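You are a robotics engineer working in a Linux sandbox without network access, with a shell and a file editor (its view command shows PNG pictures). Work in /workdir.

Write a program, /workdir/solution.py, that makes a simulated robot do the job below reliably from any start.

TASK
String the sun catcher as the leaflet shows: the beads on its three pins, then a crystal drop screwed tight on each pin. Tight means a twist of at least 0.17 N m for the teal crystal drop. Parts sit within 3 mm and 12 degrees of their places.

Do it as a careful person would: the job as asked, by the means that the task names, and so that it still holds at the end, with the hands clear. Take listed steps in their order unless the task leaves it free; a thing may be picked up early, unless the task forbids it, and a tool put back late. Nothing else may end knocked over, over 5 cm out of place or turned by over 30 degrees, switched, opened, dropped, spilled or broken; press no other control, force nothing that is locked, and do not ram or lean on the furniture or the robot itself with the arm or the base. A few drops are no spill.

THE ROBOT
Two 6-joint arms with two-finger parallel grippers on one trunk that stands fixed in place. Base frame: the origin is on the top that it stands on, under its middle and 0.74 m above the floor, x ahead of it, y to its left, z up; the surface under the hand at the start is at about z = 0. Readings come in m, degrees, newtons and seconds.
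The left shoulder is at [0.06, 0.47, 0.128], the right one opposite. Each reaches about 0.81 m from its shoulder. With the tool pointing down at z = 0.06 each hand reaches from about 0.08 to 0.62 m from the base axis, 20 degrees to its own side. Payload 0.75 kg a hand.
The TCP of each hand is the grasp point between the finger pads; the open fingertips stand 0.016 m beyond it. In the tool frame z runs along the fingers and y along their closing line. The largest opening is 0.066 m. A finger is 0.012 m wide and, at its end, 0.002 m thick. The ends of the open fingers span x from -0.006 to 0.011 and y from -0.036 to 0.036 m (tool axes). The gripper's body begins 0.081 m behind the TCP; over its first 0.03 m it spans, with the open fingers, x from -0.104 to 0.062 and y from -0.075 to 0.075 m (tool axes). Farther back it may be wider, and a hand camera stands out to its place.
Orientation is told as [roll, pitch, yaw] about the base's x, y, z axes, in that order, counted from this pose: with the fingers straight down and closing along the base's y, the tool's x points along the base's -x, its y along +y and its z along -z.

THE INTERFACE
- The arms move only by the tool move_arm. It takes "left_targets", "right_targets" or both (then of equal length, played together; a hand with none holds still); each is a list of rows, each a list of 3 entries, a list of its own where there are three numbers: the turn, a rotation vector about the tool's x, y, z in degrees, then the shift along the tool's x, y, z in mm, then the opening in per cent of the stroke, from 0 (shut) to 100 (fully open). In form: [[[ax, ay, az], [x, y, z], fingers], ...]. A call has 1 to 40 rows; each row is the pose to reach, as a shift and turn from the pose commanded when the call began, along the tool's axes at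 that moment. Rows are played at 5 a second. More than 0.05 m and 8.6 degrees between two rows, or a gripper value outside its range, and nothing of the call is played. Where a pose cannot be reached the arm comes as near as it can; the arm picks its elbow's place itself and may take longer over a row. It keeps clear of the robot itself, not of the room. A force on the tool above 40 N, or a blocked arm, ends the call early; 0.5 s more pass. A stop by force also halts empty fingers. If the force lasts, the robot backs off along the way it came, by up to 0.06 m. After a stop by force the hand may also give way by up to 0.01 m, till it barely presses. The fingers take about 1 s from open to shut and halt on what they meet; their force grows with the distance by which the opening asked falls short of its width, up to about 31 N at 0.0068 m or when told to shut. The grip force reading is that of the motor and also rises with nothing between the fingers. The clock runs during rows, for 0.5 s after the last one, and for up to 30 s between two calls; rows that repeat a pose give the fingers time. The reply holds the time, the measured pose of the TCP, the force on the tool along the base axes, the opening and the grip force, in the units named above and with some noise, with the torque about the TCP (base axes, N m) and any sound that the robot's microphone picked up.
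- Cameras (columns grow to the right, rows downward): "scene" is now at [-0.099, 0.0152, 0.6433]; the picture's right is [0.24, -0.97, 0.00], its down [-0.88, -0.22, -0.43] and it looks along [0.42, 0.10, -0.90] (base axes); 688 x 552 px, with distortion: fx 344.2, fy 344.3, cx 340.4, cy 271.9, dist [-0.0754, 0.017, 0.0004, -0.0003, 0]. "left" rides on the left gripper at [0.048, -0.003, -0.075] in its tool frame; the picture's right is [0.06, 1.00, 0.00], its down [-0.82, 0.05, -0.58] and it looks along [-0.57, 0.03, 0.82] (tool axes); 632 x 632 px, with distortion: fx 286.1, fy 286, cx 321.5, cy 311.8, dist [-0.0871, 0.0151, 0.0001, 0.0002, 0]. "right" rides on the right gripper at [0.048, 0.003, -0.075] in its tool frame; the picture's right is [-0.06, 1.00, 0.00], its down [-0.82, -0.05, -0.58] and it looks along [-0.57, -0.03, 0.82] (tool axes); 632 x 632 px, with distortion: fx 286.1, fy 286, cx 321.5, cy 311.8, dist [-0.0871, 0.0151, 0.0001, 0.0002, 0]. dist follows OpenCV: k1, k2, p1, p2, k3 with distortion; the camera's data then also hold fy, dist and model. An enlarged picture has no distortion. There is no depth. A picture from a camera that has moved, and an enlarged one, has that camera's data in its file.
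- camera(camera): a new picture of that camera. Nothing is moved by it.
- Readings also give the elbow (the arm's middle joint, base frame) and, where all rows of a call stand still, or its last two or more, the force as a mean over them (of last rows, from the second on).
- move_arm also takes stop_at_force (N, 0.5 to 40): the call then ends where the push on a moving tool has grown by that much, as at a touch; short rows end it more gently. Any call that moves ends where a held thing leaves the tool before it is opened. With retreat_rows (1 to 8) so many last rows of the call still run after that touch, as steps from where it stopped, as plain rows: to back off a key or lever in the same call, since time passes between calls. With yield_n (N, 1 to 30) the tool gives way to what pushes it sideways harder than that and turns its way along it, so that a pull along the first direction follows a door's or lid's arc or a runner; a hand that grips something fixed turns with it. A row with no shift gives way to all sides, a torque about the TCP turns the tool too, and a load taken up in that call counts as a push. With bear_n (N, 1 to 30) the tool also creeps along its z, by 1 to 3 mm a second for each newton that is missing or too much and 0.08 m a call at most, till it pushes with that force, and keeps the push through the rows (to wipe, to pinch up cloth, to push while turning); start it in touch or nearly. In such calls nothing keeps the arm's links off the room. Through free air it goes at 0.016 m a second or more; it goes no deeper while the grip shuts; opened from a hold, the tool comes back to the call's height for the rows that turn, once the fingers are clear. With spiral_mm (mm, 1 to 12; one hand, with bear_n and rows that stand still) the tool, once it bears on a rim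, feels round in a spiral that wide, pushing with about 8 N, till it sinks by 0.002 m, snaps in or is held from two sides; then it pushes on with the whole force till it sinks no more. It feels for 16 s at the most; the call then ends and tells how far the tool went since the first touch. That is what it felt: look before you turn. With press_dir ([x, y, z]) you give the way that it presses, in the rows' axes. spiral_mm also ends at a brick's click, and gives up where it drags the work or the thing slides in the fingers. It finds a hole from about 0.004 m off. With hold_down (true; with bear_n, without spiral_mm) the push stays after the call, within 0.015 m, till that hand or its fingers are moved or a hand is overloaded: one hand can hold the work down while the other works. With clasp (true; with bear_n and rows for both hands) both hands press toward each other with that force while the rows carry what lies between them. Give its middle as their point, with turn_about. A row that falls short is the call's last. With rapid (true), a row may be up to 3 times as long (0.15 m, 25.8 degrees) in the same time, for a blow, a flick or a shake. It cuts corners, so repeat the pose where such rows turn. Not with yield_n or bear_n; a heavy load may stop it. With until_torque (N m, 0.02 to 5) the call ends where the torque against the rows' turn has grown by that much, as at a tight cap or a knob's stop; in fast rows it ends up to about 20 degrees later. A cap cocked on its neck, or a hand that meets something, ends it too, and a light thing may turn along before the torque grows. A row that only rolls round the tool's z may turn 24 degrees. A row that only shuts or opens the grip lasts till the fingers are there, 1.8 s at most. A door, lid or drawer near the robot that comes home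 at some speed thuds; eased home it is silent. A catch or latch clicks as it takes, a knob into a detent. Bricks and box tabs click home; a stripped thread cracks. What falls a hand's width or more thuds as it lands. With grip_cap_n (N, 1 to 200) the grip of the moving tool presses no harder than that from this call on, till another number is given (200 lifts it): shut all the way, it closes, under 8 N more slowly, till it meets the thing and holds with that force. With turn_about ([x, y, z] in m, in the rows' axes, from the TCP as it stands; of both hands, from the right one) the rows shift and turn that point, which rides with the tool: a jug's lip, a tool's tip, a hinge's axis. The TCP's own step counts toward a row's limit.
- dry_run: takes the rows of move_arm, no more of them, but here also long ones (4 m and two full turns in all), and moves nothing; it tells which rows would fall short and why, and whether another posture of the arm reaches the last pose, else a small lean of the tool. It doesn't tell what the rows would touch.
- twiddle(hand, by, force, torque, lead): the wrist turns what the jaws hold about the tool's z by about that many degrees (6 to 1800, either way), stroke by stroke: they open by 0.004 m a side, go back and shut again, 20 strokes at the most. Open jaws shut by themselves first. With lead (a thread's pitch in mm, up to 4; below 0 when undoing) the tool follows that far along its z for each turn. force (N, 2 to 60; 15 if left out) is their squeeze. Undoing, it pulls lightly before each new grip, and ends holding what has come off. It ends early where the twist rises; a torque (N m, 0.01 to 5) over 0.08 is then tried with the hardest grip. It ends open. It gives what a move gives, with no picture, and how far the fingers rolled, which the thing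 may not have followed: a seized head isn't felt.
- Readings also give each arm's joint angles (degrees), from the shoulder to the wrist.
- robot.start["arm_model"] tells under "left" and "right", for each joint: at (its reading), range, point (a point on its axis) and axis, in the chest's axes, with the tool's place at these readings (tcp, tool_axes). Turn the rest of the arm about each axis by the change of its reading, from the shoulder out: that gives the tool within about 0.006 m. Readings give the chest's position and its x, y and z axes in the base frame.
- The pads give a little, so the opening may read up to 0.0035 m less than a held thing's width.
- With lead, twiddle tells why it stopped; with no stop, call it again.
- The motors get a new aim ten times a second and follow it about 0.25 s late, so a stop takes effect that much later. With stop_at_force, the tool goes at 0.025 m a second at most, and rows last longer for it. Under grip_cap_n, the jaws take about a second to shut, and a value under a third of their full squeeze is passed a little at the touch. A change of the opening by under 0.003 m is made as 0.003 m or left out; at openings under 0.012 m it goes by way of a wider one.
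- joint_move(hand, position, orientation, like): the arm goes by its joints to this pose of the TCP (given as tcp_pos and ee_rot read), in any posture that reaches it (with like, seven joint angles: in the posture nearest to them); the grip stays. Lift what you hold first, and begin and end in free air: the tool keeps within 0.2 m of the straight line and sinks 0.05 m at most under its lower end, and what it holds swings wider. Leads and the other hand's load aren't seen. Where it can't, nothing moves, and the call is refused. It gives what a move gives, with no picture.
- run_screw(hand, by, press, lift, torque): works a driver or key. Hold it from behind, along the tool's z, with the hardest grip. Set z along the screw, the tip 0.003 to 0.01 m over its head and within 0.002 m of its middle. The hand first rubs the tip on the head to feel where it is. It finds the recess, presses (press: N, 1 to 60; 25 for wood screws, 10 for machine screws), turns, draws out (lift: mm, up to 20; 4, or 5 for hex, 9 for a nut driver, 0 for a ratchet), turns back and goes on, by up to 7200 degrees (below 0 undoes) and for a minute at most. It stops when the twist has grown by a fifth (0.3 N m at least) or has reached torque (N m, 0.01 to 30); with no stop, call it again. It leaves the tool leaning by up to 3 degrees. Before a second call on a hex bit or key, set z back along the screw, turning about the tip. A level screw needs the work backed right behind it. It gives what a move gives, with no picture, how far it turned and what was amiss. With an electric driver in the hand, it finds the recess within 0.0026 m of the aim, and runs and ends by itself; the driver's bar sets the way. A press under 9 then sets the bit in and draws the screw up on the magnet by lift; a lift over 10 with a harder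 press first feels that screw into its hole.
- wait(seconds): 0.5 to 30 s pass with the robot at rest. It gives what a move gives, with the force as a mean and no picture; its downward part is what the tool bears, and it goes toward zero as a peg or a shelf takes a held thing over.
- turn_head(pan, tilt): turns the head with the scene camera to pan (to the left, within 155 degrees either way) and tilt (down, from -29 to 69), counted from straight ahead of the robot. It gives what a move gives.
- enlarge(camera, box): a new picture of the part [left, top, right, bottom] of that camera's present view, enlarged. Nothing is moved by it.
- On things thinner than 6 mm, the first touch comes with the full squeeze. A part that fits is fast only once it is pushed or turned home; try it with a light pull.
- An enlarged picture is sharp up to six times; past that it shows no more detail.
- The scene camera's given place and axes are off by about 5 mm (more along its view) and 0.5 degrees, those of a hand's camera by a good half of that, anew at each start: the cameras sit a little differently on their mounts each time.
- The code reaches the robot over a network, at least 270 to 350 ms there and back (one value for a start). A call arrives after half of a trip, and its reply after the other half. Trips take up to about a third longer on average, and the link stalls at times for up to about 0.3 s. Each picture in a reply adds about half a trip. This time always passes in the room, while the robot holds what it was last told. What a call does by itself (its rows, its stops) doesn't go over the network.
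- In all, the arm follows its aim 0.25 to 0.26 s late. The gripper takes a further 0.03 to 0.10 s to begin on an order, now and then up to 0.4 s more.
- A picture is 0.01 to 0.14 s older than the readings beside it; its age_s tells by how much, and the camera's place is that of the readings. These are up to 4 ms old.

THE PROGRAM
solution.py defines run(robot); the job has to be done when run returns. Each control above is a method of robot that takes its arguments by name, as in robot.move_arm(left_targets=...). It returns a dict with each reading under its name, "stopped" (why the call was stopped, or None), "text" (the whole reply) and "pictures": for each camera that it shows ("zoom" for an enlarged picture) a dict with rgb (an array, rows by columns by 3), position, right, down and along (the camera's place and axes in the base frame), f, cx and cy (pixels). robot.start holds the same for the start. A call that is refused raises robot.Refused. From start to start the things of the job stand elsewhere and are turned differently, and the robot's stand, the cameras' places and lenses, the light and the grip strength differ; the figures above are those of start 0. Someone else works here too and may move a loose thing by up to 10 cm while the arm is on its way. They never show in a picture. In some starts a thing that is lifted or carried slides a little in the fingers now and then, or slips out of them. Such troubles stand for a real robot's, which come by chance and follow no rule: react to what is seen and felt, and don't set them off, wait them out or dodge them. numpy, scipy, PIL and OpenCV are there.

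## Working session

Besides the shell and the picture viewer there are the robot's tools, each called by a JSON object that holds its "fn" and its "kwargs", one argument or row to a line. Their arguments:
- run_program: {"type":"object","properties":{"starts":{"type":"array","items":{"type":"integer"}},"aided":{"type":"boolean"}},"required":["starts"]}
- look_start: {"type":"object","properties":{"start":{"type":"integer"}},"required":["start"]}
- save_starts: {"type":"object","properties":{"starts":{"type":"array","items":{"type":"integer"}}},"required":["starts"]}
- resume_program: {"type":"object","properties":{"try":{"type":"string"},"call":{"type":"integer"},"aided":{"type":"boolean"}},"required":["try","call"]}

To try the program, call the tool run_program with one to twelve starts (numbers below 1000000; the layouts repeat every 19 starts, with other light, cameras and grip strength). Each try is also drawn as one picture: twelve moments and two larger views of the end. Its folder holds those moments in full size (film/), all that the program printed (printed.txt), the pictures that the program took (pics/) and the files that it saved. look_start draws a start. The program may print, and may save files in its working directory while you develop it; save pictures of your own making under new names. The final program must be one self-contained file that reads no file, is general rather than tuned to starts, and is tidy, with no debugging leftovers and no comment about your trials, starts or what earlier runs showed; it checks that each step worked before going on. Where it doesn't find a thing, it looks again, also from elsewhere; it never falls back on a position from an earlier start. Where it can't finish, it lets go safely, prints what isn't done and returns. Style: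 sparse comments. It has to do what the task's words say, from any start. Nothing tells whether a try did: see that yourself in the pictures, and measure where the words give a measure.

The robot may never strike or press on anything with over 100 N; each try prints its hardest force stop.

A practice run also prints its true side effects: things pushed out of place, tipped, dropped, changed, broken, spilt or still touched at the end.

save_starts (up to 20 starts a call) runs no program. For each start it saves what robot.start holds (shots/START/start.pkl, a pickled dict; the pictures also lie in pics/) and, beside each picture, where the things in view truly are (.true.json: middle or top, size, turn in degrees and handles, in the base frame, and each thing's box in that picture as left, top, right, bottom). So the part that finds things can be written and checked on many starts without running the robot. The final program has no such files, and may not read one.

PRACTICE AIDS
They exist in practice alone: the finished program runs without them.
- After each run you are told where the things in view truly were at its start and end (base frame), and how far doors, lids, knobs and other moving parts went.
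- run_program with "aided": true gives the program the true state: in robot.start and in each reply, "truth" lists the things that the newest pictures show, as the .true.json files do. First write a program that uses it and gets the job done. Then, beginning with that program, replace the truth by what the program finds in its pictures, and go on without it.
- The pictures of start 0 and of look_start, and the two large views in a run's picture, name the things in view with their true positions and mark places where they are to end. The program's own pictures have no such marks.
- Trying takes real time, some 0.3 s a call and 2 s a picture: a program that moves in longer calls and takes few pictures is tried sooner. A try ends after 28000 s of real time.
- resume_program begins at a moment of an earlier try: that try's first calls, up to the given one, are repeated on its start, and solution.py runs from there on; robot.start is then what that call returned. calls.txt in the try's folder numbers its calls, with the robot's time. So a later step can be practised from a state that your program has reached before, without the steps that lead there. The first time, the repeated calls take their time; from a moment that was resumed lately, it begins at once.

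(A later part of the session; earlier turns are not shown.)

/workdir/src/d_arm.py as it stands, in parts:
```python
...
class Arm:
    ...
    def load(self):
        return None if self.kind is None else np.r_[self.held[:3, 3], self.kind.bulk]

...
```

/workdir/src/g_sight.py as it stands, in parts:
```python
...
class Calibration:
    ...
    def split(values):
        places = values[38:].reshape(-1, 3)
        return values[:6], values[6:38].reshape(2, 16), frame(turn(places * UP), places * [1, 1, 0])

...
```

{"fn": "run_program", "kwargs": {
  "starts": [1900,1901,1902,1904,1907,1908,1910,1912,1914,1915]
}}

```text
start 1900: the program ran to its end; ended at 1571 s after 964 calls; force stops 0; side effects: none; picture: runs/027_start1900/film.png
truly, at the start (base frame, m): gold spacer bead middle [0.302, 0.445, 0.005], turned -139.0 degrees; blue barrel bead middle [0.121, 0.211, 0.01], turned 71.0 degrees; white pearl bead middle [0.14, 0.015, 0.008], turned -172.0 degrees; green faceted bead middle [0.061, 0.218, 0.008], turned -92.0 degrees; gold spacer bead middle [0.229, -0.119, 0.005], turned -164.0 degrees; red round bead middle [0.358, 0.392, 0.009], turned -119.0 degrees; white pearl bead middle [0.184, -0.099, 0.008], turned 139.0 degrees; orange faceted bead middle [0.322, 0.046, 0.01], turned 98.0 degrees; white pearl bead middle [0.39, -0.06, 0.008], turned 49.0 degrees; blue barrel bead middle [0.078, -0.138, 0.01], turned 10.0 degrees; green faceted bead middle [0.38, 0.101, 0.008], turned 132.0 degrees; gold spacer bead middle [0.212, 0.255, 0.005], turned 146.0 degrees; blue barrel bead middle [0.14, -0.128, 0.01], turned -51.0 degrees; white pearl bead middle [0.165, 0.117, 0.008], turned -111.0 degrees; green faceted bead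 middle [0.121, 0.074, 0.008], turned 47.0 degrees; teal crystal drop middle [0.373, 0.168, 0.01], turned -130.0 degrees
truly, at the end (base frame, m): gold spacer bead middle [0.234, 0.168, 0.051], turned -89.0 degrees; blue barrel bead middle [0.231, 0.113, 0.132], turned 80.0 degrees; white pearl bead middle [0.23, 0.112, 0.114], turned -165.0 degrees; green faceted bead middle [0.231, 0.112, 0.149], turned -72.0 degrees; gold spacer bead middle [0.227, 0.057, 0.051], turned 62.0 degrees; red round bead middle [0.232, 0.112, 0.064], turned -157.0 degrees; white pearl bead middle [0.234, 0.167, 0.083], turned 134.0 degrees; orange faceted bead middle [0.231, 0.112, 0.097], turned 90.0 degrees; white pearl bead middle [0.228, 0.057, 0.083], turned 57.0 degrees; blue barrel bead middle [0.228, 0.058, 0.066], turned 93.0 degrees; green faceted bead middle [0.228, 0.058, 0.098], turned 103.0 degrees; gold spacer bead middle [0.231, 0.112, 0.051], turned 128.0 degrees; blue barrel bead middle [0.234, 0.167, 0.066], turned -45.0 degrees; white pearl bead middle [0.232, 0.112, 0.08], turned -35.0 degrees; green faceted bead middle [0.235, 0.167, 0.098], turned 55.0 degrees; teal crystal drop middle [0.227, 0.057, 0.124], turned -21.0 degrees
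The left drop took a twist of 0.31 N m.
The right drop took a twist of 0.30 N m.
The middle drop took a twist of 0.31 N m.
The sun catcher is strung and its drops are tight.

start 1901: the program ran to its end; ended at 1559 s after 970 calls; force stops 0; side effects: none; picture: runs/027_start1901/film.png
truly, at the start (base frame, m): gold spacer bead middle [0.134, 0.33, 0.005], turned 146.0 degrees; blue barrel bead middle [0.245, 0.445, 0.01], turned -98.0 degrees; white pearl bead middle [0.35, 0.069, 0.008], turned 117.0 degrees; green faceted bead middle [0.343, 0.362, 0.008], turned 62.0 degrees; gold spacer bead middle [0.085, -0.049, 0.005], turned 123.0 degrees; red round bead middle [0.047, 0.119, 0.009], turned -114.0 degrees; white pearl bead middle [0.21, -0.077, 0.008], turned 59.0 degrees; orange faceted bead middle [0.2, 0.227, 0.01], turned -168.0 degrees; white pearl bead middle [0.331, 0.197, 0.008], turned -52.0 degrees; blue barrel bead middle [0.24, -0.141, 0.01], turned 47.0 degrees; green faceted bead middle [0.286, -0.104, 0.008], turned -169.0 degrees; gold spacer bead middle [0.241, -0.031, 0.005], turned -81.0 degrees; blue barrel bead middle [0.384, 0.145, 0.01], turned -99.0 degrees; white pearl bead middle [0.305, 0.097, 0.008], turned -89.0 degrees; green faceted bead middle [0.225, 0.267, 0.008], turned 73.0 degrees; teal crystal drop middle [0.154, -0.145, 0.01], turned 22.0 degrees
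truly, at the end (base frame, m): gold spacer bead middle [0.235, 0.109, 0.051], turned 157.0 degrees; blue barrel bead middle [0.234, 0.109, 0.132], turned -159.0 degrees; white pearl bead middle [0.235, 0.165, 0.083], turned 114.0 degrees; green faceted bead middle [0.235, 0.165, 0.098], turned 16.0 degrees; gold spacer bead middle [0.234, 0.056, 0.051], turned 64.0 degrees; red round bead middle [0.235, 0.11, 0.064], turned -111.0 degrees; white pearl bead middle [0.235, 0.056, 0.083], turned -17.0 degrees; orange faceted bead middle [0.235, 0.11, 0.097], turned -123.0 degrees; white pearl bead middle [0.235, 0.111, 0.08], turned -48.0 degrees; blue barrel bead middle [0.235, 0.055, 0.066], turned 114.0 degrees; green faceted bead middle [0.235, 0.055, 0.098], turned -110.0 degrees; gold spacer bead middle [0.236, 0.165, 0.051], turned 39.0 degrees; blue barrel bead middle [0.235, 0.165, 0.066], turned -113.0 degrees; white pearl bead middle [0.235, 0.11, 0.114], turned 177.0 degrees; green faceted bead middle [0.235, 0.11, 0.149], turned 57.0 degrees; teal crystal drop middle [0.235, 0.11, 0.175], turned -76.0 degrees
The left drop took a twist of 0.28 N m.
The right drop took a twist of 0.27 N m.
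The middle drop took a twist of 0.28 N m.
The sun catcher is strung and its drops are tight.

start 1902: the program ran to its end; ended at 1730 s after 1107 calls; force stops 0; side effects: none; picture: runs/027_start1902/film.png
truly, at the start (base frame, m): gold spacer bead middle [0.368, 0.019, 0.005], turned 146.0 degrees; blue barrel bead middle [0.379, 0.137, 0.01], turned 92.0 degrees; white pearl bead middle [0.313, -0.199, 0.008], turned 27.0 degrees; green faceted bead middle [0.244, 0.406, 0.008], turned 53.0 degrees; gold spacer bead middle [0.081, 0.046, 0.005], turned 98.0 degrees; red round bead middle [0.233, 0.218, 0.009], turned -17.0 degrees; white pearl bead middle [0.416, -0.212, 0.008], turned -82.0 degrees; orange faceted bead middle [0.297, -0.079, 0.01], turned -47.0 degrees; white pearl bead middle [0.554, -0.198, 0.008], turned 111.0 degrees; blue barrel bead middle [0.194, -0.181, 0.01], turned -36.0 degrees; green faceted bead middle [0.117, 0.134, 0.008], turned -122.0 degrees; gold spacer bead middle [0.204, 0.051, 0.005], turned -170.0 degrees; blue barrel bead middle [0.206, 0.002, 0.01], turned 94.0 degrees; white pearl bead middle [0.366, 0.1, 0.008], turned 35.0 degrees; green faceted bead middle [0.151, 0.059, 0.008], turned -126.0 degrees; teal crystal drop middle [0.229, -0.121, 0.01], turned -68.0 degrees
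truly, at the end (base frame, m): gold spacer bead middle [0.284, 0.006, 0.051], turned 58.0 degrees; blue barrel bead middle [0.286, 0.061, 0.132], turned 71.0 degrees; white pearl bead middle [0.286, 0.061, 0.114], turned 99.0 degrees; green faceted bead middle [0.288, 0.116, 0.098], turned 124.0 degrees; gold spacer bead middle [0.288, 0.116, 0.051], turned 170.0 degrees; red round bead middle [0.285, 0.062, 0.064], turned -8.0 degrees; white pearl bead middle [0.288, 0.117, 0.083], turned 98.0 degrees; orange faceted bead middle [0.285, 0.061, 0.097], turned -52.0 degrees; white pearl bead middle [0.284, 0.006, 0.083], turned -177.0 degrees; blue barrel bead middle [0.284, 0.006, 0.066], turned 18.0 degrees; green faceted bead middle [0.286, 0.061, 0.149], turned -113.0 degrees; gold spacer bead middle [0.285, 0.06, 0.051], turned -118.0 degrees; blue barrel bead middle [0.288, 0.116, 0.066], turned -75.0 degrees; white pearl bead middle [0.285, 0.061, 0.08], turned -36.0 degrees; green faceted bead middle [0.283, 0.006, 0.098], turned -120.0 degrees; teal crystal drop middle [0.285, 0.061, 0.175], turned 142.0 degrees
Trouble: a red part is not where it was seen.
The left drop took a twist of 0.28 N m.
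The right drop took a twist of 0.27 N m.
The middle drop took a twist of 0.27 N m.
The sun catcher is strung and its drops are tight.

start 1904: the program ran to its end; ended at 1880 s after 1190 calls; force stops 0; side effects: none; picture: runs/027_start1904/film.png
truly, at the start (base frame, m): gold spacer bead middle [0.378, 0.396, 0.005], turned 117.0 degrees; blue barrel bead middle [0.203, 0.086, 0.01], turned 85.0 degrees; white pearl bead middle [0.362, 0.057, 0.008], turned -15.0 degrees; green faceted bead middle [0.314, 0.264, 0.008], turned -108.0 degrees; gold spacer bead middle [0.497, -0.218, 0.005], turned -131.0 degrees; red round bead middle [0.061, 0.268, 0.009], turned 157.0 degrees; white pearl bead middle [0.442, -0.257, 0.008], turned -33.0 degrees; orange faceted bead middle [0.241, 0.173, 0.01], turned 131.0 degrees; white pearl bead middle [0.131, -0.027, 0.008], turned -99.0 degrees; blue barrel bead middle [0.323, -0.237, 0.01], turned 173.0 degrees; green faceted bead middle [0.272, 0.306, 0.008], turned 0.0 degrees; gold spacer bead middle [0.412, 0.244, 0.005], turned 147.0 degrees; blue barrel bead middle [0.357, -0.147, 0.01], turned 3.0 degrees; white pearl bead middle [0.247, -0.259, 0.008], turned -172.0 degrees; green faceted bead middle [0.194, 0.129, 0.008], turned -103.0 degrees; teal crystal drop middle [0.294, -0.073, 0.01], turned -174.0 degrees
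truly, at the end (base frame, m): gold spacer bead middle [0.284, 0.114, 0.051], turned 49.0 degrees; blue barrel bead middle [0.283, 0.059, 0.132], turned -173.0 degrees; white pearl bead middle [0.283, 0.06, 0.08], turned -8.0 degrees; green faceted bead middle [0.28, 0.004, 0.098], turned -141.0 degrees; gold spacer bead middle [0.281, 0.005, 0.051], turned -63.0 degrees; red round bead middle [0.283, 0.059, 0.064], turned -134.0 degrees; white pearl bead middle [0.281, 0.004, 0.083], turned 85.0 degrees; orange faceted bead middle [0.283, 0.06, 0.097], turned 161.0 degrees; white pearl bead middle [0.282, 0.059, 0.114], turned -92.0 degrees; blue barrel bead middle [0.281, 0.005, 0.066], turned -134.0 degrees; green faceted bead middle [0.283, 0.06, 0.149], turned -6.0 degrees; gold spacer bead middle [0.282, 0.06, 0.051], turned 75.0 degrees; blue barrel bead middle [0.284, 0.115, 0.066], turned -145.0 degrees; white pearl bead middle [0.283, 0.115, 0.083], turned 21.0 degrees; green faceted bead middle [0.284, 0.115, 0.098], turned -76.0 degrees; teal crystal drop middle [0.281, 0.005, 0.124], turned 176.0 degrees
Trouble: a green part is not where it was seen.
Trouble: a gold part is not where it was seen.
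The left drop took a twist of 0.27 N m.
The right drop took a twist of 0.26 N m.
The middle drop took a twist of 0.26 N m.
The sun catcher is strung and its drops are tight.

start 1907: the program ran to its end; ended at 1130 s after 670 calls; force stops 0; side effects: none; picture: runs/027_start1907/film.png
truly, at the start (base frame, m): gold spacer bead middle [0.411, 0.092, 0.005], turned 0.0 degrees; blue barrel bead middle [0.344, 0.276, 0.01], turned 114.0 degrees; white pearl bead middle [0.08, -0.209, 0.008], turned 122.0 degrees; green faceted bead middle [0.382, 0.01, 0.008], turned -32.0 degrees; gold spacer bead middle [0.093, -0.049, 0.005], turned -89.0 degrees; red round bead middle [0.174, 0.082, 0.009], turned -125.0 degrees; white pearl bead middle [0.405, -0.03, 0.008], turned -177.0 degrees; orange faceted bead middle [0.345, 0.324, 0.01], turned 105.0 degrees; white pearl bead middle [0.297, -0.237, 0.008], turned 99.0 degrees; blue barrel bead middle [0.219, 0.025, 0.01], turned -4.0 degrees; green faceted bead middle [0.269, 0.315, 0.008], turned -119.0 degrees; gold spacer bead middle [0.303, 0.198, 0.005], turned -36.0 degrees; blue barrel bead middle [0.382, 0.152, 0.01], turned -156.0 degrees; white pearl bead middle [0.135, 0.101, 0.008], turned 86.0 degrees; green faceted bead middle [0.217, 0.164, 0.008], turned -108.0 degrees; teal crystal drop middle [0.313, -0.135, 0.01], turned -23.0 degrees
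truly, at the end (base frame, m): gold spacer bead middle [0.285, 0.115, 0.051], turned 104.0 degrees; blue barrel bead middle [0.285, 0.061, 0.132], turned 86.0 degrees; white pearl bead middle [0.08, -0.209, 0.008], turned 122.0 degrees; green faceted bead middle [0.382, 0.01, 0.008], turned -32.0 degrees; gold spacer bead middle [0.093, -0.049, 0.005], turned -89.0 degrees; red round bead middle [0.285, 0.059, 0.064], turned -125.0 degrees; white pearl bead middle [0.285, 0.06, 0.114], turned -177.0 degrees; orange faceted bead middle [0.285, 0.061, 0.097], turned 89.0 degrees; white pearl bead middle [0.297, -0.237, 0.008], turned 99.0 degrees; blue barrel bead middle [0.219, 0.025, 0.01], turned -4.0 degrees; green faceted bead middle [0.269, 0.315, 0.008], turned -119.0 degrees; blue barrel bead middle [0.285, 0.116, 0.066], turned -172.0 degrees; white pearl bead middle [0.285, 0.06, 0.08], turned 116.0 degrees; green faceted bead middle [0.286, 0.06, 0.149], turned -78.0 degrees; teal crystal drop middle [0.313, -0.135, 0.01], turned -23.0 degrees; teal crystal drop middle [0.362, 0.233, 0.01], turned -157.0 degrees
Trouble: no grip on a white part suits.
Trouble: no grip on a white part suits.
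Trouble: no grip on a white part suits.
Trouble: no grip on a white part suits.
Trouble: no grip on a white part suits.
Trouble: no grip on a white part suits.
Trouble: no grip on a white part suits.
Trouble: no grip on a white part suits.
Not done: the middle pin lacks its tight drop.
Not done: the left pin lacks its white bead, green bead, tight drop.
Not done: the right pin lacks its gold bead, blue bead, white bead, green bead, tight drop.

start 1908: the program ran to its end; ended at 1551 s after 979 calls; force stops 0; side effects: none; picture: runs/027_start1908/film.png
truly, at the start (base frame, m): gold spacer bead middle [0.151, 0.187, 0.005], turned 71.0 degrees; blue barrel bead middle [0.217, 0.005, 0.01], turned -79.0 degrees; white pearl bead middle [0.371, 0.089, 0.008], turned -153.0 degrees; green faceted bead middle [0.312, 0.221, 0.008], turned 47.0 degrees; gold spacer bead middle [0.282, -0.22, 0.005], turned -81.0 degrees; red round bead middle [0.329, 0.178, 0.009], turned 78.0 degrees; white pearl bead middle [0.169, -0.273, 0.008], turned 101.0 degrees; orange faceted bead middle [0.347, -0.12, 0.01], turned -159.0 degrees; white pearl bead middle [0.118, 0.127, 0.008], turned -6.0 degrees; blue barrel bead middle [0.216, 0.074, 0.01], turned 76.0 degrees; green faceted bead middle [0.358, 0.008, 0.008], turned 134.0 degrees; gold spacer bead middle [0.399, 0.31, 0.005], turned 115.0 degrees; blue barrel bead middle [0.116, -0.107, 0.01], turned -109.0 degrees; white pearl bead middle [0.291, -0.053, 0.008], turned 102.0 degrees; green faceted bead middle [0.272, 0.185, 0.008], turned 111.0 degrees; teal crystal drop middle [0.145, -0.052, 0.01], turned -127.0 degrees
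truly, at the end (base frame, m): gold spacer bead middle [0.284, 0.061, 0.051], turned 87.0 degrees; blue barrel bead middle [0.287, 0.116, 0.066], turned 116.0 degrees; white pearl bead middle [0.284, 0.061, 0.114], turned 173.0 degrees; green faceted bead middle [0.286, 0.115, 0.098], turned 27.0 degrees; gold spacer bead middle [0.281, 0.005, 0.051], turned -51.0 degrees; red round bead middle [0.283, 0.061, 0.064], turned 87.0 degrees; white pearl bead middle [0.281, 0.006, 0.083], turned 158.0 degrees; orange faceted bead middle [0.285, 0.061, 0.097], turned -164.0 degrees; white pearl bead middle [0.285, 0.061, 0.08], turned 10.0 degrees; blue barrel bead middle [0.284, 0.062, 0.132], turned 162.0 degrees; green faceted bead middle [0.282, 0.005, 0.098], turned 100.0 degrees; gold spacer bead middle [0.285, 0.116, 0.051], turned -161.0 degrees; blue barrel bead middle [0.283, 0.005, 0.066], turned -81.0 degrees; white pearl bead middle [0.286, 0.115, 0.083], turned 92.0 degrees; green faceted bead middle [0.284, 0.061, 0.149], turned 92.0 degrees; teal crystal drop middle [0.284, 0.061, 0.175], turned -9.0 degrees
The left drop took a twist of 0.27 N m.
The right drop took a twist of 0.29 N m.
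The middle drop took a twist of 0.27 N m.
The sun catcher is strung and its drops are tight.

start 1910: the program ran to its end; ended at 1642 s after 1056 calls; force stops 0; side effects: none; picture: runs/027_start1910/film.png
truly, at the start (base frame, m): gold spacer bead middle [0.298, 0.223, 0.005], turned -27.0 degrees; blue barrel bead middle [0.355, 0.015, 0.01], turned -12.0 degrees; white pearl bead middle [0.127, -0.06, 0.008], turned -175.0 degrees; green faceted bead middle [0.181, 0.249, 0.008], turned 121.0 degrees; gold spacer bead middle [0.416, -0.031, 0.005], turned 65.0 degrees; red round bead middle [0.402, 0.024, 0.009], turned 150.0 degrees; white pearl bead middle [0.201, -0.111, 0.008], turned -145.0 degrees; orange faceted bead middle [0.157, 0.166, 0.01], turned -137.0 degrees; white pearl bead middle [0.042, -0.101, 0.008], turned 38.0 degrees; blue barrel bead middle [0.257, -0.14, 0.01], turned -137.0 degrees; green faceted bead middle [0.397, 0.132, 0.008], turned -62.0 degrees; gold spacer bead middle [0.316, 0.437, 0.005], turned 44.0 degrees; blue barrel bead middle [0.401, -0.257, 0.01], turned -165.0 degrees; white pearl bead middle [0.296, -0.23, 0.008], turned 91.0 degrees; green faceted bead middle [0.236, 0.192, 0.008], turned -39.0 degrees; teal crystal drop middle [0.343, -0.195, 0.01], turned -95.0 degrees
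truly, at the end (base frame, m): gold spacer bead middle [0.285, 0.059, 0.051], turned -51.0 degrees; blue barrel bead middle [0.286, 0.059, 0.132], turned -40.0 degrees; white pearl bead middle [0.286, 0.059, 0.08], turned -93.0 degrees; green faceted bead middle [0.285, 0.06, 0.149], turned 118.0 degrees; gold spacer bead middle [0.286, 0.005, 0.051], turned -60.0 degrees; red round bead middle [0.285, 0.06, 0.064], turned 120.0 degrees; white pearl bead middle [0.286, 0.059, 0.114], turned -134.0 degrees; orange faceted bead middle [0.285, 0.06, 0.097], turned -123.0 degrees; white pearl bead middle [0.285, 0.116, 0.083], turned 126.0 degrees; blue barrel bead middle [0.286, 0.115, 0.066], turned -71.0 degrees; green faceted bead middle [0.286, 0.005, 0.098], turned 176.0 degrees; gold spacer bead middle [0.285, 0.115, 0.051], turned 103.0 degrees; blue barrel bead middle [0.286, 0.004, 0.066], turned -126.0 degrees; white pearl bead middle [0.286, 0.006, 0.083], turned 163.0 degrees; green faceted bead middle [0.285, 0.114, 0.098], turned -57.0 degrees; teal crystal drop middle [0.285, 0.06, 0.175], turned 154.0 degrees
The left drop took a twist of 0.28 N m.
The right drop took a twist of 0.26 N m.
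The middle drop took a twist of 0.30 N m.
The sun catcher is strung and its drops are tight.

start 1912: the program ran to its end; ended at 1634 s after 1048 calls; force stops 0; side effects: none; picture: runs/027_start1912/film.png
truly, at the start (base frame, m): gold spacer bead middle [0.214, 0.014, 0.005], turned -75.0 degrees; blue barrel bead middle [0.41, 0.368, 0.01], turned -120.0 degrees; white pearl bead middle [0.408, -0.23, 0.008], turned -63.0 degrees; green faceted bead middle [0.185, -0.046, 0.008], turned -61.0 degrees; gold spacer bead middle [0.209, -0.12, 0.005], turned -85.0 degrees; red round bead middle [0.31, 0.267, 0.009], turned 125.0 degrees; white pearl bead middle [0.191, 0.094, 0.008], turned 67.0 degrees; orange faceted bead middle [0.252, 0.288, 0.01], turned -165.0 degrees; white pearl bead middle [0.196, -0.182, 0.008], turned -126.0 degrees; blue barrel bead middle [0.371, 0.003, 0.01], turned -166.0 degrees; green faceted bead middle [0.163, 0.203, 0.008], turned 151.0 degrees; gold spacer bead middle [0.429, 0.248, 0.005], turned 179.0 degrees; blue barrel bead middle [0.361, -0.123, 0.01], turned -170.0 degrees; white pearl bead middle [0.411, -0.08, 0.008], turned -141.0 degrees; green faceted bead middle [0.101, 0.048, 0.008], turned -88.0 degrees; teal crystal drop middle [0.15, -0.12, 0.01], turned -159.0 degrees
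truly, at the end (base frame, m): gold spacer bead middle [0.281, 0.061, 0.051], turned 36.0 degrees; blue barrel bead middle [0.28, 0.062, 0.132], turned -170.0 degrees; white pearl bead middle [0.276, 0.007, 0.083], turned -4.0 degrees; green faceted bead middle [0.276, 0.007, 0.098], turned -54.0 degrees; gold spacer bead middle [0.276, 0.007, 0.051], turned 149.0 degrees; red round bead middle [0.28, 0.061, 0.064], turned 75.0 degrees; white pearl bead middle [0.28, 0.062, 0.08], turned 80.0 degrees; orange faceted bead middle [0.281, 0.061, 0.097], turned 169.0 degrees; white pearl bead middle [0.286, 0.116, 0.083], turned 5.0 degrees; blue barrel bead middle [0.285, 0.116, 0.066], turned 142.0 degrees; green faceted bead middle [0.281, 0.062, 0.149], turned 144.0 degrees; gold spacer bead middle [0.285, 0.115, 0.051], turned -83.0 degrees; blue barrel bead middle [0.275, 0.007, 0.066], turned -135.0 degrees; white pearl bead middle [0.281, 0.061, 0.114], turned -144.0 degrees; green faceted bead middle [0.285, 0.117, 0.098], turned -66.0 degrees; teal crystal drop middle [0.281, 0.061, 0.175], turned -115.0 degrees
Trouble: a white part is not where it was seen.
The left drop took a twist of 0.28 N m.
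The right drop took a twist of 0.29 N m.
The middle drop took a twist of 0.34 N m.
The sun catcher is strung and its drops are tight.

start 1914: the program ran to its end; ended at 1714 s after 1116 calls; force stops 0; side effects: none; picture: runs/027_start1914/film.png
truly, at the start (base frame, m): gold spacer bead middle [0.21, 0.308, 0.005], turned 23.0 degrees; blue barrel bead middle [0.242, 0.204, 0.01], turned 86.0 degrees; white pearl bead middle [0.211, -0.141, 0.008], turned -144.0 degrees; green faceted bead middle [0.282, 0.308, 0.008], turned 75.0 degrees; gold spacer bead middle [0.194, -0.228, 0.005], turned -21.0 degrees; red round bead middle [0.443, 0.287, 0.009], turned -111.0 degrees; white pearl bead middle [0.287, -0.125, 0.008], turned 89.0 degrees; orange faceted bead middle [0.194, 0.071, 0.01], turned -66.0 degrees; white pearl bead middle [0.402, -0.194, 0.008], turned -141.0 degrees; blue barrel bead middle [0.272, -0.199, 0.01], turned -77.0 degrees; green faceted bead middle [0.404, 0.06, 0.008], turned 137.0 degrees; gold spacer bead middle [0.365, 0.387, 0.005], turned 115.0 degrees; blue barrel bead middle [0.359, 0.015, 0.01], turned 104.0 degrees; white pearl bead middle [0.258, -0.279, 0.008], turned -171.0 degrees; green faceted bead middle [0.133, 0.087, 0.008], turned -54.0 degrees; teal crystal drop middle [0.384, -0.121, 0.01], turned 76.0 degrees
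truly, at the end (base frame, m): gold spacer bead middle [0.285, 0.061, 0.051], turned 9.0 degrees; blue barrel bead middle [0.284, 0.061, 0.132], turned 53.0 degrees; white pearl bead middle [0.284, 0.06, 0.114], turned -135.0 degrees; green faceted bead middle [0.285, 0.061, 0.149], turned 41.0 degrees; gold spacer bead middle [0.284, 0.006, 0.051], turned 40.0 degrees; red round bead middle [0.284, 0.061, 0.064], turned 59.0 degrees; white pearl bead middle [0.285, 0.061, 0.08], turned 114.0 degrees; orange faceted bead middle [0.285, 0.061, 0.097], turned -72.0 degrees; white pearl bead middle [0.285, 0.116, 0.083], turned 33.0 degrees; blue barrel bead middle [0.285, 0.005, 0.066], turned -54.0 degrees; green faceted bead middle [0.285, 0.005, 0.098], turned -150.0 degrees; gold spacer bead middle [0.285, 0.115, 0.051], turned 174.0 degrees; blue barrel bead middle [0.286, 0.115, 0.066], turned 161.0 degrees; white pearl bead middle [0.283, 0.006, 0.083], turned -102.0 degrees; green faceted bead middle [0.285, 0.115, 0.098], turned -42.0 degrees; teal crystal drop middle [0.285, 0.06, 0.175], turned -100.0 degrees
The left drop took a twist of 0.29 N m.
The right drop took a twist of 0.26 N m.
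The middle drop took a twist of 0.28 N m.
The sun catcher is strung and its drops are tight.

start 1915: the program ran to its end; ended at 1698 s after 1064 calls; force stops 0; side effects: none; picture: runs/027_start1915/film.png
truly, at the start (base frame, m): gold spacer bead middle [0.355, 0.355, 0.005], turned -123.0 degrees; blue barrel bead middle [0.266, 0.442, 0.01], turned 10.0 degrees; white pearl bead middle [0.266, 0.236, 0.008], turned 90.0 degrees; green faceted bead middle [0.311, 0.269, 0.008], turned -96.0 degrees; gold spacer bead middle [0.358, 0.138, 0.005], turned 137.0 degrees; red round bead middle [0.085, 0.086, 0.009], turned 90.0 degrees; white pearl bead middle [0.395, 0.0, 0.008], turned -94.0 degrees; orange faceted bead middle [0.104, 0.135, 0.01], turned -176.0 degrees; white pearl bead middle [0.176, -0.086, 0.008], turned -16.0 degrees; blue barrel bead middle [0.401, -0.078, 0.01], turned -171.0 degrees; green faceted bead middle [0.194, 0.143, 0.008], turned 34.0 degrees; gold spacer bead middle [0.363, 0.065, 0.005], turned -25.0 degrees; blue barrel bead middle [0.326, -0.171, 0.01], turned -24.0 degrees; white pearl bead middle [0.424, -0.119, 0.008], turned -60.0 degrees; green faceted bead middle [0.186, 0.344, 0.008], turned 164.0 degrees; teal crystal drop middle [0.253, -0.074, 0.01], turned -170.0 degrees
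truly, at the end (base frame, m): gold spacer bead middle [0.285, 0.109, 0.051], turned -162.0 degrees; blue barrel bead middle [0.284, 0.111, 0.132], turned -37.0 degrees; white pearl bead middle [0.284, 0.11, 0.08], turned 63.0 degrees; green faceted bead middle [0.285, 0.166, 0.098], turned -111.0 degrees; gold spacer bead middle [0.285, 0.165, 0.051], turned -164.0 degrees; red round bead middle [0.285, 0.11, 0.064], turned 125.0 degrees; white pearl bead middle [0.284, 0.11, 0.114], turned -96.0 degrees; orange faceted bead middle [0.285, 0.11, 0.097], turned -148.0 degrees; white pearl bead middle [0.284, 0.165, 0.083], turned 34.0 degrees; blue barrel bead middle [0.284, 0.164, 0.066], turned -100.0 degrees; green faceted bead middle [0.284, 0.054, 0.098], turned 124.0 degrees; gold spacer bead middle [0.284, 0.054, 0.051], turned -96.0 degrees; blue barrel bead middle [0.284, 0.055, 0.066], turned 24.0 degrees; white pearl bead middle [0.283, 0.054, 0.083], turned -7.0 degrees; green faceted bead middle [0.285, 0.11, 0.149], turned 147.0 degrees; teal crystal drop middle [0.284, 0.11, 0.175], turned 170.0 degrees
The left drop took a twist of 0.26 N m.
The right drop took a twist of 0.26 N m.
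The middle drop took a twist of 0.30 N m.
The sun catcher is strung and its drops are tight.
```

```bash
cd /workdir; python3 - <<'EOF'
import glob,json,numpy as np
fs=sorted(glob.glob('runs/027_start1907/pics/*.json'),key=lambda f:int(f.split('/')[-1].split('_')[0]))
for f in [f for f in fs if 'zoom' not in f][-22:]:
    d=json.load(open(f)); print(f.split('/')[-1],(1000*np.array(d['position'])).round(),np.round(d['along'],2))
EOF
tail -32 runs/027_start1907/calls.txt | awk '{print $1,$2,$4}' | tr '\n' ';'
```

```text
585_left.json [  76. -119.  111.] [ 0.03 -0.87 -0.5 ]
589_scene.json [-92.   6. 649.] [ 0.5   0.04 -0.87]
594_right.json [  75. -253.  129.] [ 0.07  0.58 -0.81]
601_left.json [  74. -119.  104.] [ 0.03 -0.86 -0.51]
608_right.json [  75. -248.  128.] [ 0.07  0.58 -0.81]
615_left.json [  75. -119.  102.] [ 0.03 -0.86 -0.51]
623_right.json [  76. -253.  127.] [ 0.07  0.58 -0.81]
630_left.json [  77. -119.  108.] [ 0.03 -0.86 -0.51]
634_scene.json [-92.   6. 649.] [ 0.5   0.04 -0.87]
639_right.json [  76. -252.  128.] [ 0.07  0.58 -0.81]
646_left.json [  74. -118.  104.] [ 0.03 -0.86 -0.51]
653_right.json [  76. -252.  128.] [ 0.08  0.58 -0.81]
660_left.json [  78. -118.  107.] [ 0.03 -0.86 -0.51]
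668_right.json [  74. -250.  129.] [ 0.07  0.58 -0.81]
675_left.json [  72. -118.  106.] [ 0.03 -0.86 -0.51]
679_scene.json [-92.   6. 649.] [ 0.5   0.04 -0.87]
684_right.json [  75. -250.  128.] [ 0.08  0.58 -0.81]
691_left.json [  81. -119.  106.] [ 0.04 -0.86 -0.51]
698_right.json [  75. -252.  128.] [ 0.07  0.58 -0.81]
705_left.json [  72. -117.  104.] [ 0.03 -0.86 -0.52]
713_right.json [  77. -253.  128.] [ 0.07  0.58 -0.81]
720_left.json [  78. -120.  106.] [ 0.03 -0.86 -0.51]
639 1070.8 camera;640 1071.5 enlarge;641 1072.3 dry_run;642 1078.4 move_arm;643 1078.7 dry_run;644 1079.1 dry_run;645 1083.4 move_arm;646 1083.7 camera;647 1084.4 enlarge;648 1085.2 dry_run;649 1089.4 move_arm;650 1089.8 dry_run;651 1090.1 dry_run;652 1096.2 move_arm;653 1096.5 camera;654 1097.3 enlarge;655 1098.1 dry_run;656 1104.2 move_arm;657 1104.6 dry_run;658 1104.9 dry_run;659 1109.2 move_arm;660 1109.5 camera;661 1110.3 enlarge;662 1111.1 dry_run;663 1115.3 move_arm;664 1115.6 dry_run;665 1116.0 dry_run;666 1122.2 move_arm;667 1122.6 camera;668 1123.3 enlarge;669 1124.0 dry_run;670 1130.1 move_arm;
```

View /workdir/runs/027_start1907/film.png

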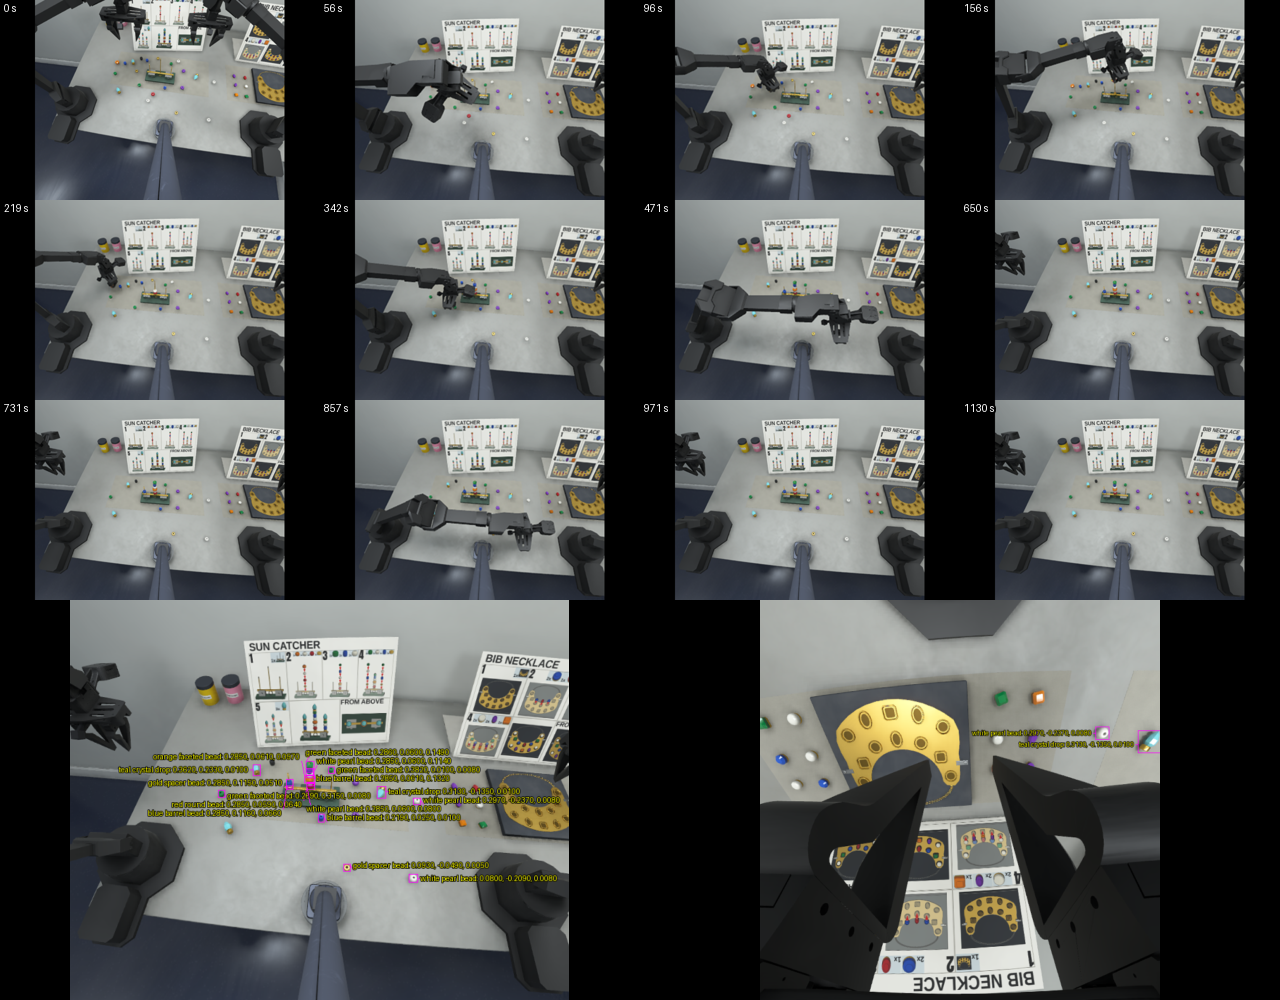

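```bash
cd /workdir; ls; ls dev src; wc -l src/*.py solution.py; cat dev/build.sh
```

```text
__pycache__
dev
pics
runs
shots
solution.py
src
start0
view
dev:
ba9.pkl
base0.py
beads0.py
build.sh
cal0.py
cam.py
col0.py
debug.py
ed.py
exp1.py
exp10.py
exp11.py
exp12.py
exp13.py
exp2.py
exp3.py
exp4.py
exp5.py
exp6.py
exp7.py
exp8.py
exp9.py
fake.py
final_026.py
finger0.py
finger1.py
fits.py
hand0.py
kin0.py
lag0.py
lag1.py
lib.py
logs.py
mont.py
obs9.pkl
p.sh
sfm0.py
shape0.py
shape1.py
shape2.py
shape3.py
shape4.py
shape5.py
shape6.py
sig.py
src_013
src_017
src_019
src_025
stand0.py
stand1.py
stand_par.pkl
t2.py
t_arm.py
t_bore.py
t_drop.py
t_dry.py
t_dry2.py
t_dry3.py
t_dry4.py
t_dry5.py
t_dry6.py
t_dry7.py
t_feas.py
t_feas2.py
t_fing.py
t_fing2.py
t_flat.py
t_g.py
t_head.py
t_jar.py
t_moved.py
t_ph.py
t_plate.py
t_way.py
t_white.py
t_white2.py
t_white3.py
top0.py
y_left.pkl
y_right.pkl

src:
a_geom.py
b_fit.py
c_shapes.py
d_arm.py
e_plan.py
f_room.py
g_sight.py
h_job.py
i_job.py
   100 src/a_geom.py
   232 src/b_fit.py
    58 src/c_shapes.py
   259 src/d_arm.py
   128 src/e_plan.py
   175 src/f_room.py
   154 src/g_sight.py
   235 src/h_job.py
   504 src/i_job.py
  1813 solution.py
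  3658 total
#!/bin/bash
# build.sh [experiment.py] : debug build;  build.sh final : clean build
cd /workdir
if [ "$1" = final ]; then cat src/*.py | grep -v '#D$' > solution.py; else (cat src/*.py; [ -n "$1" ] && cat "$1"; cat dev/debug.py) > solution.py; fi
python3 -m py_compile solution.py; wc -l solution.py
```

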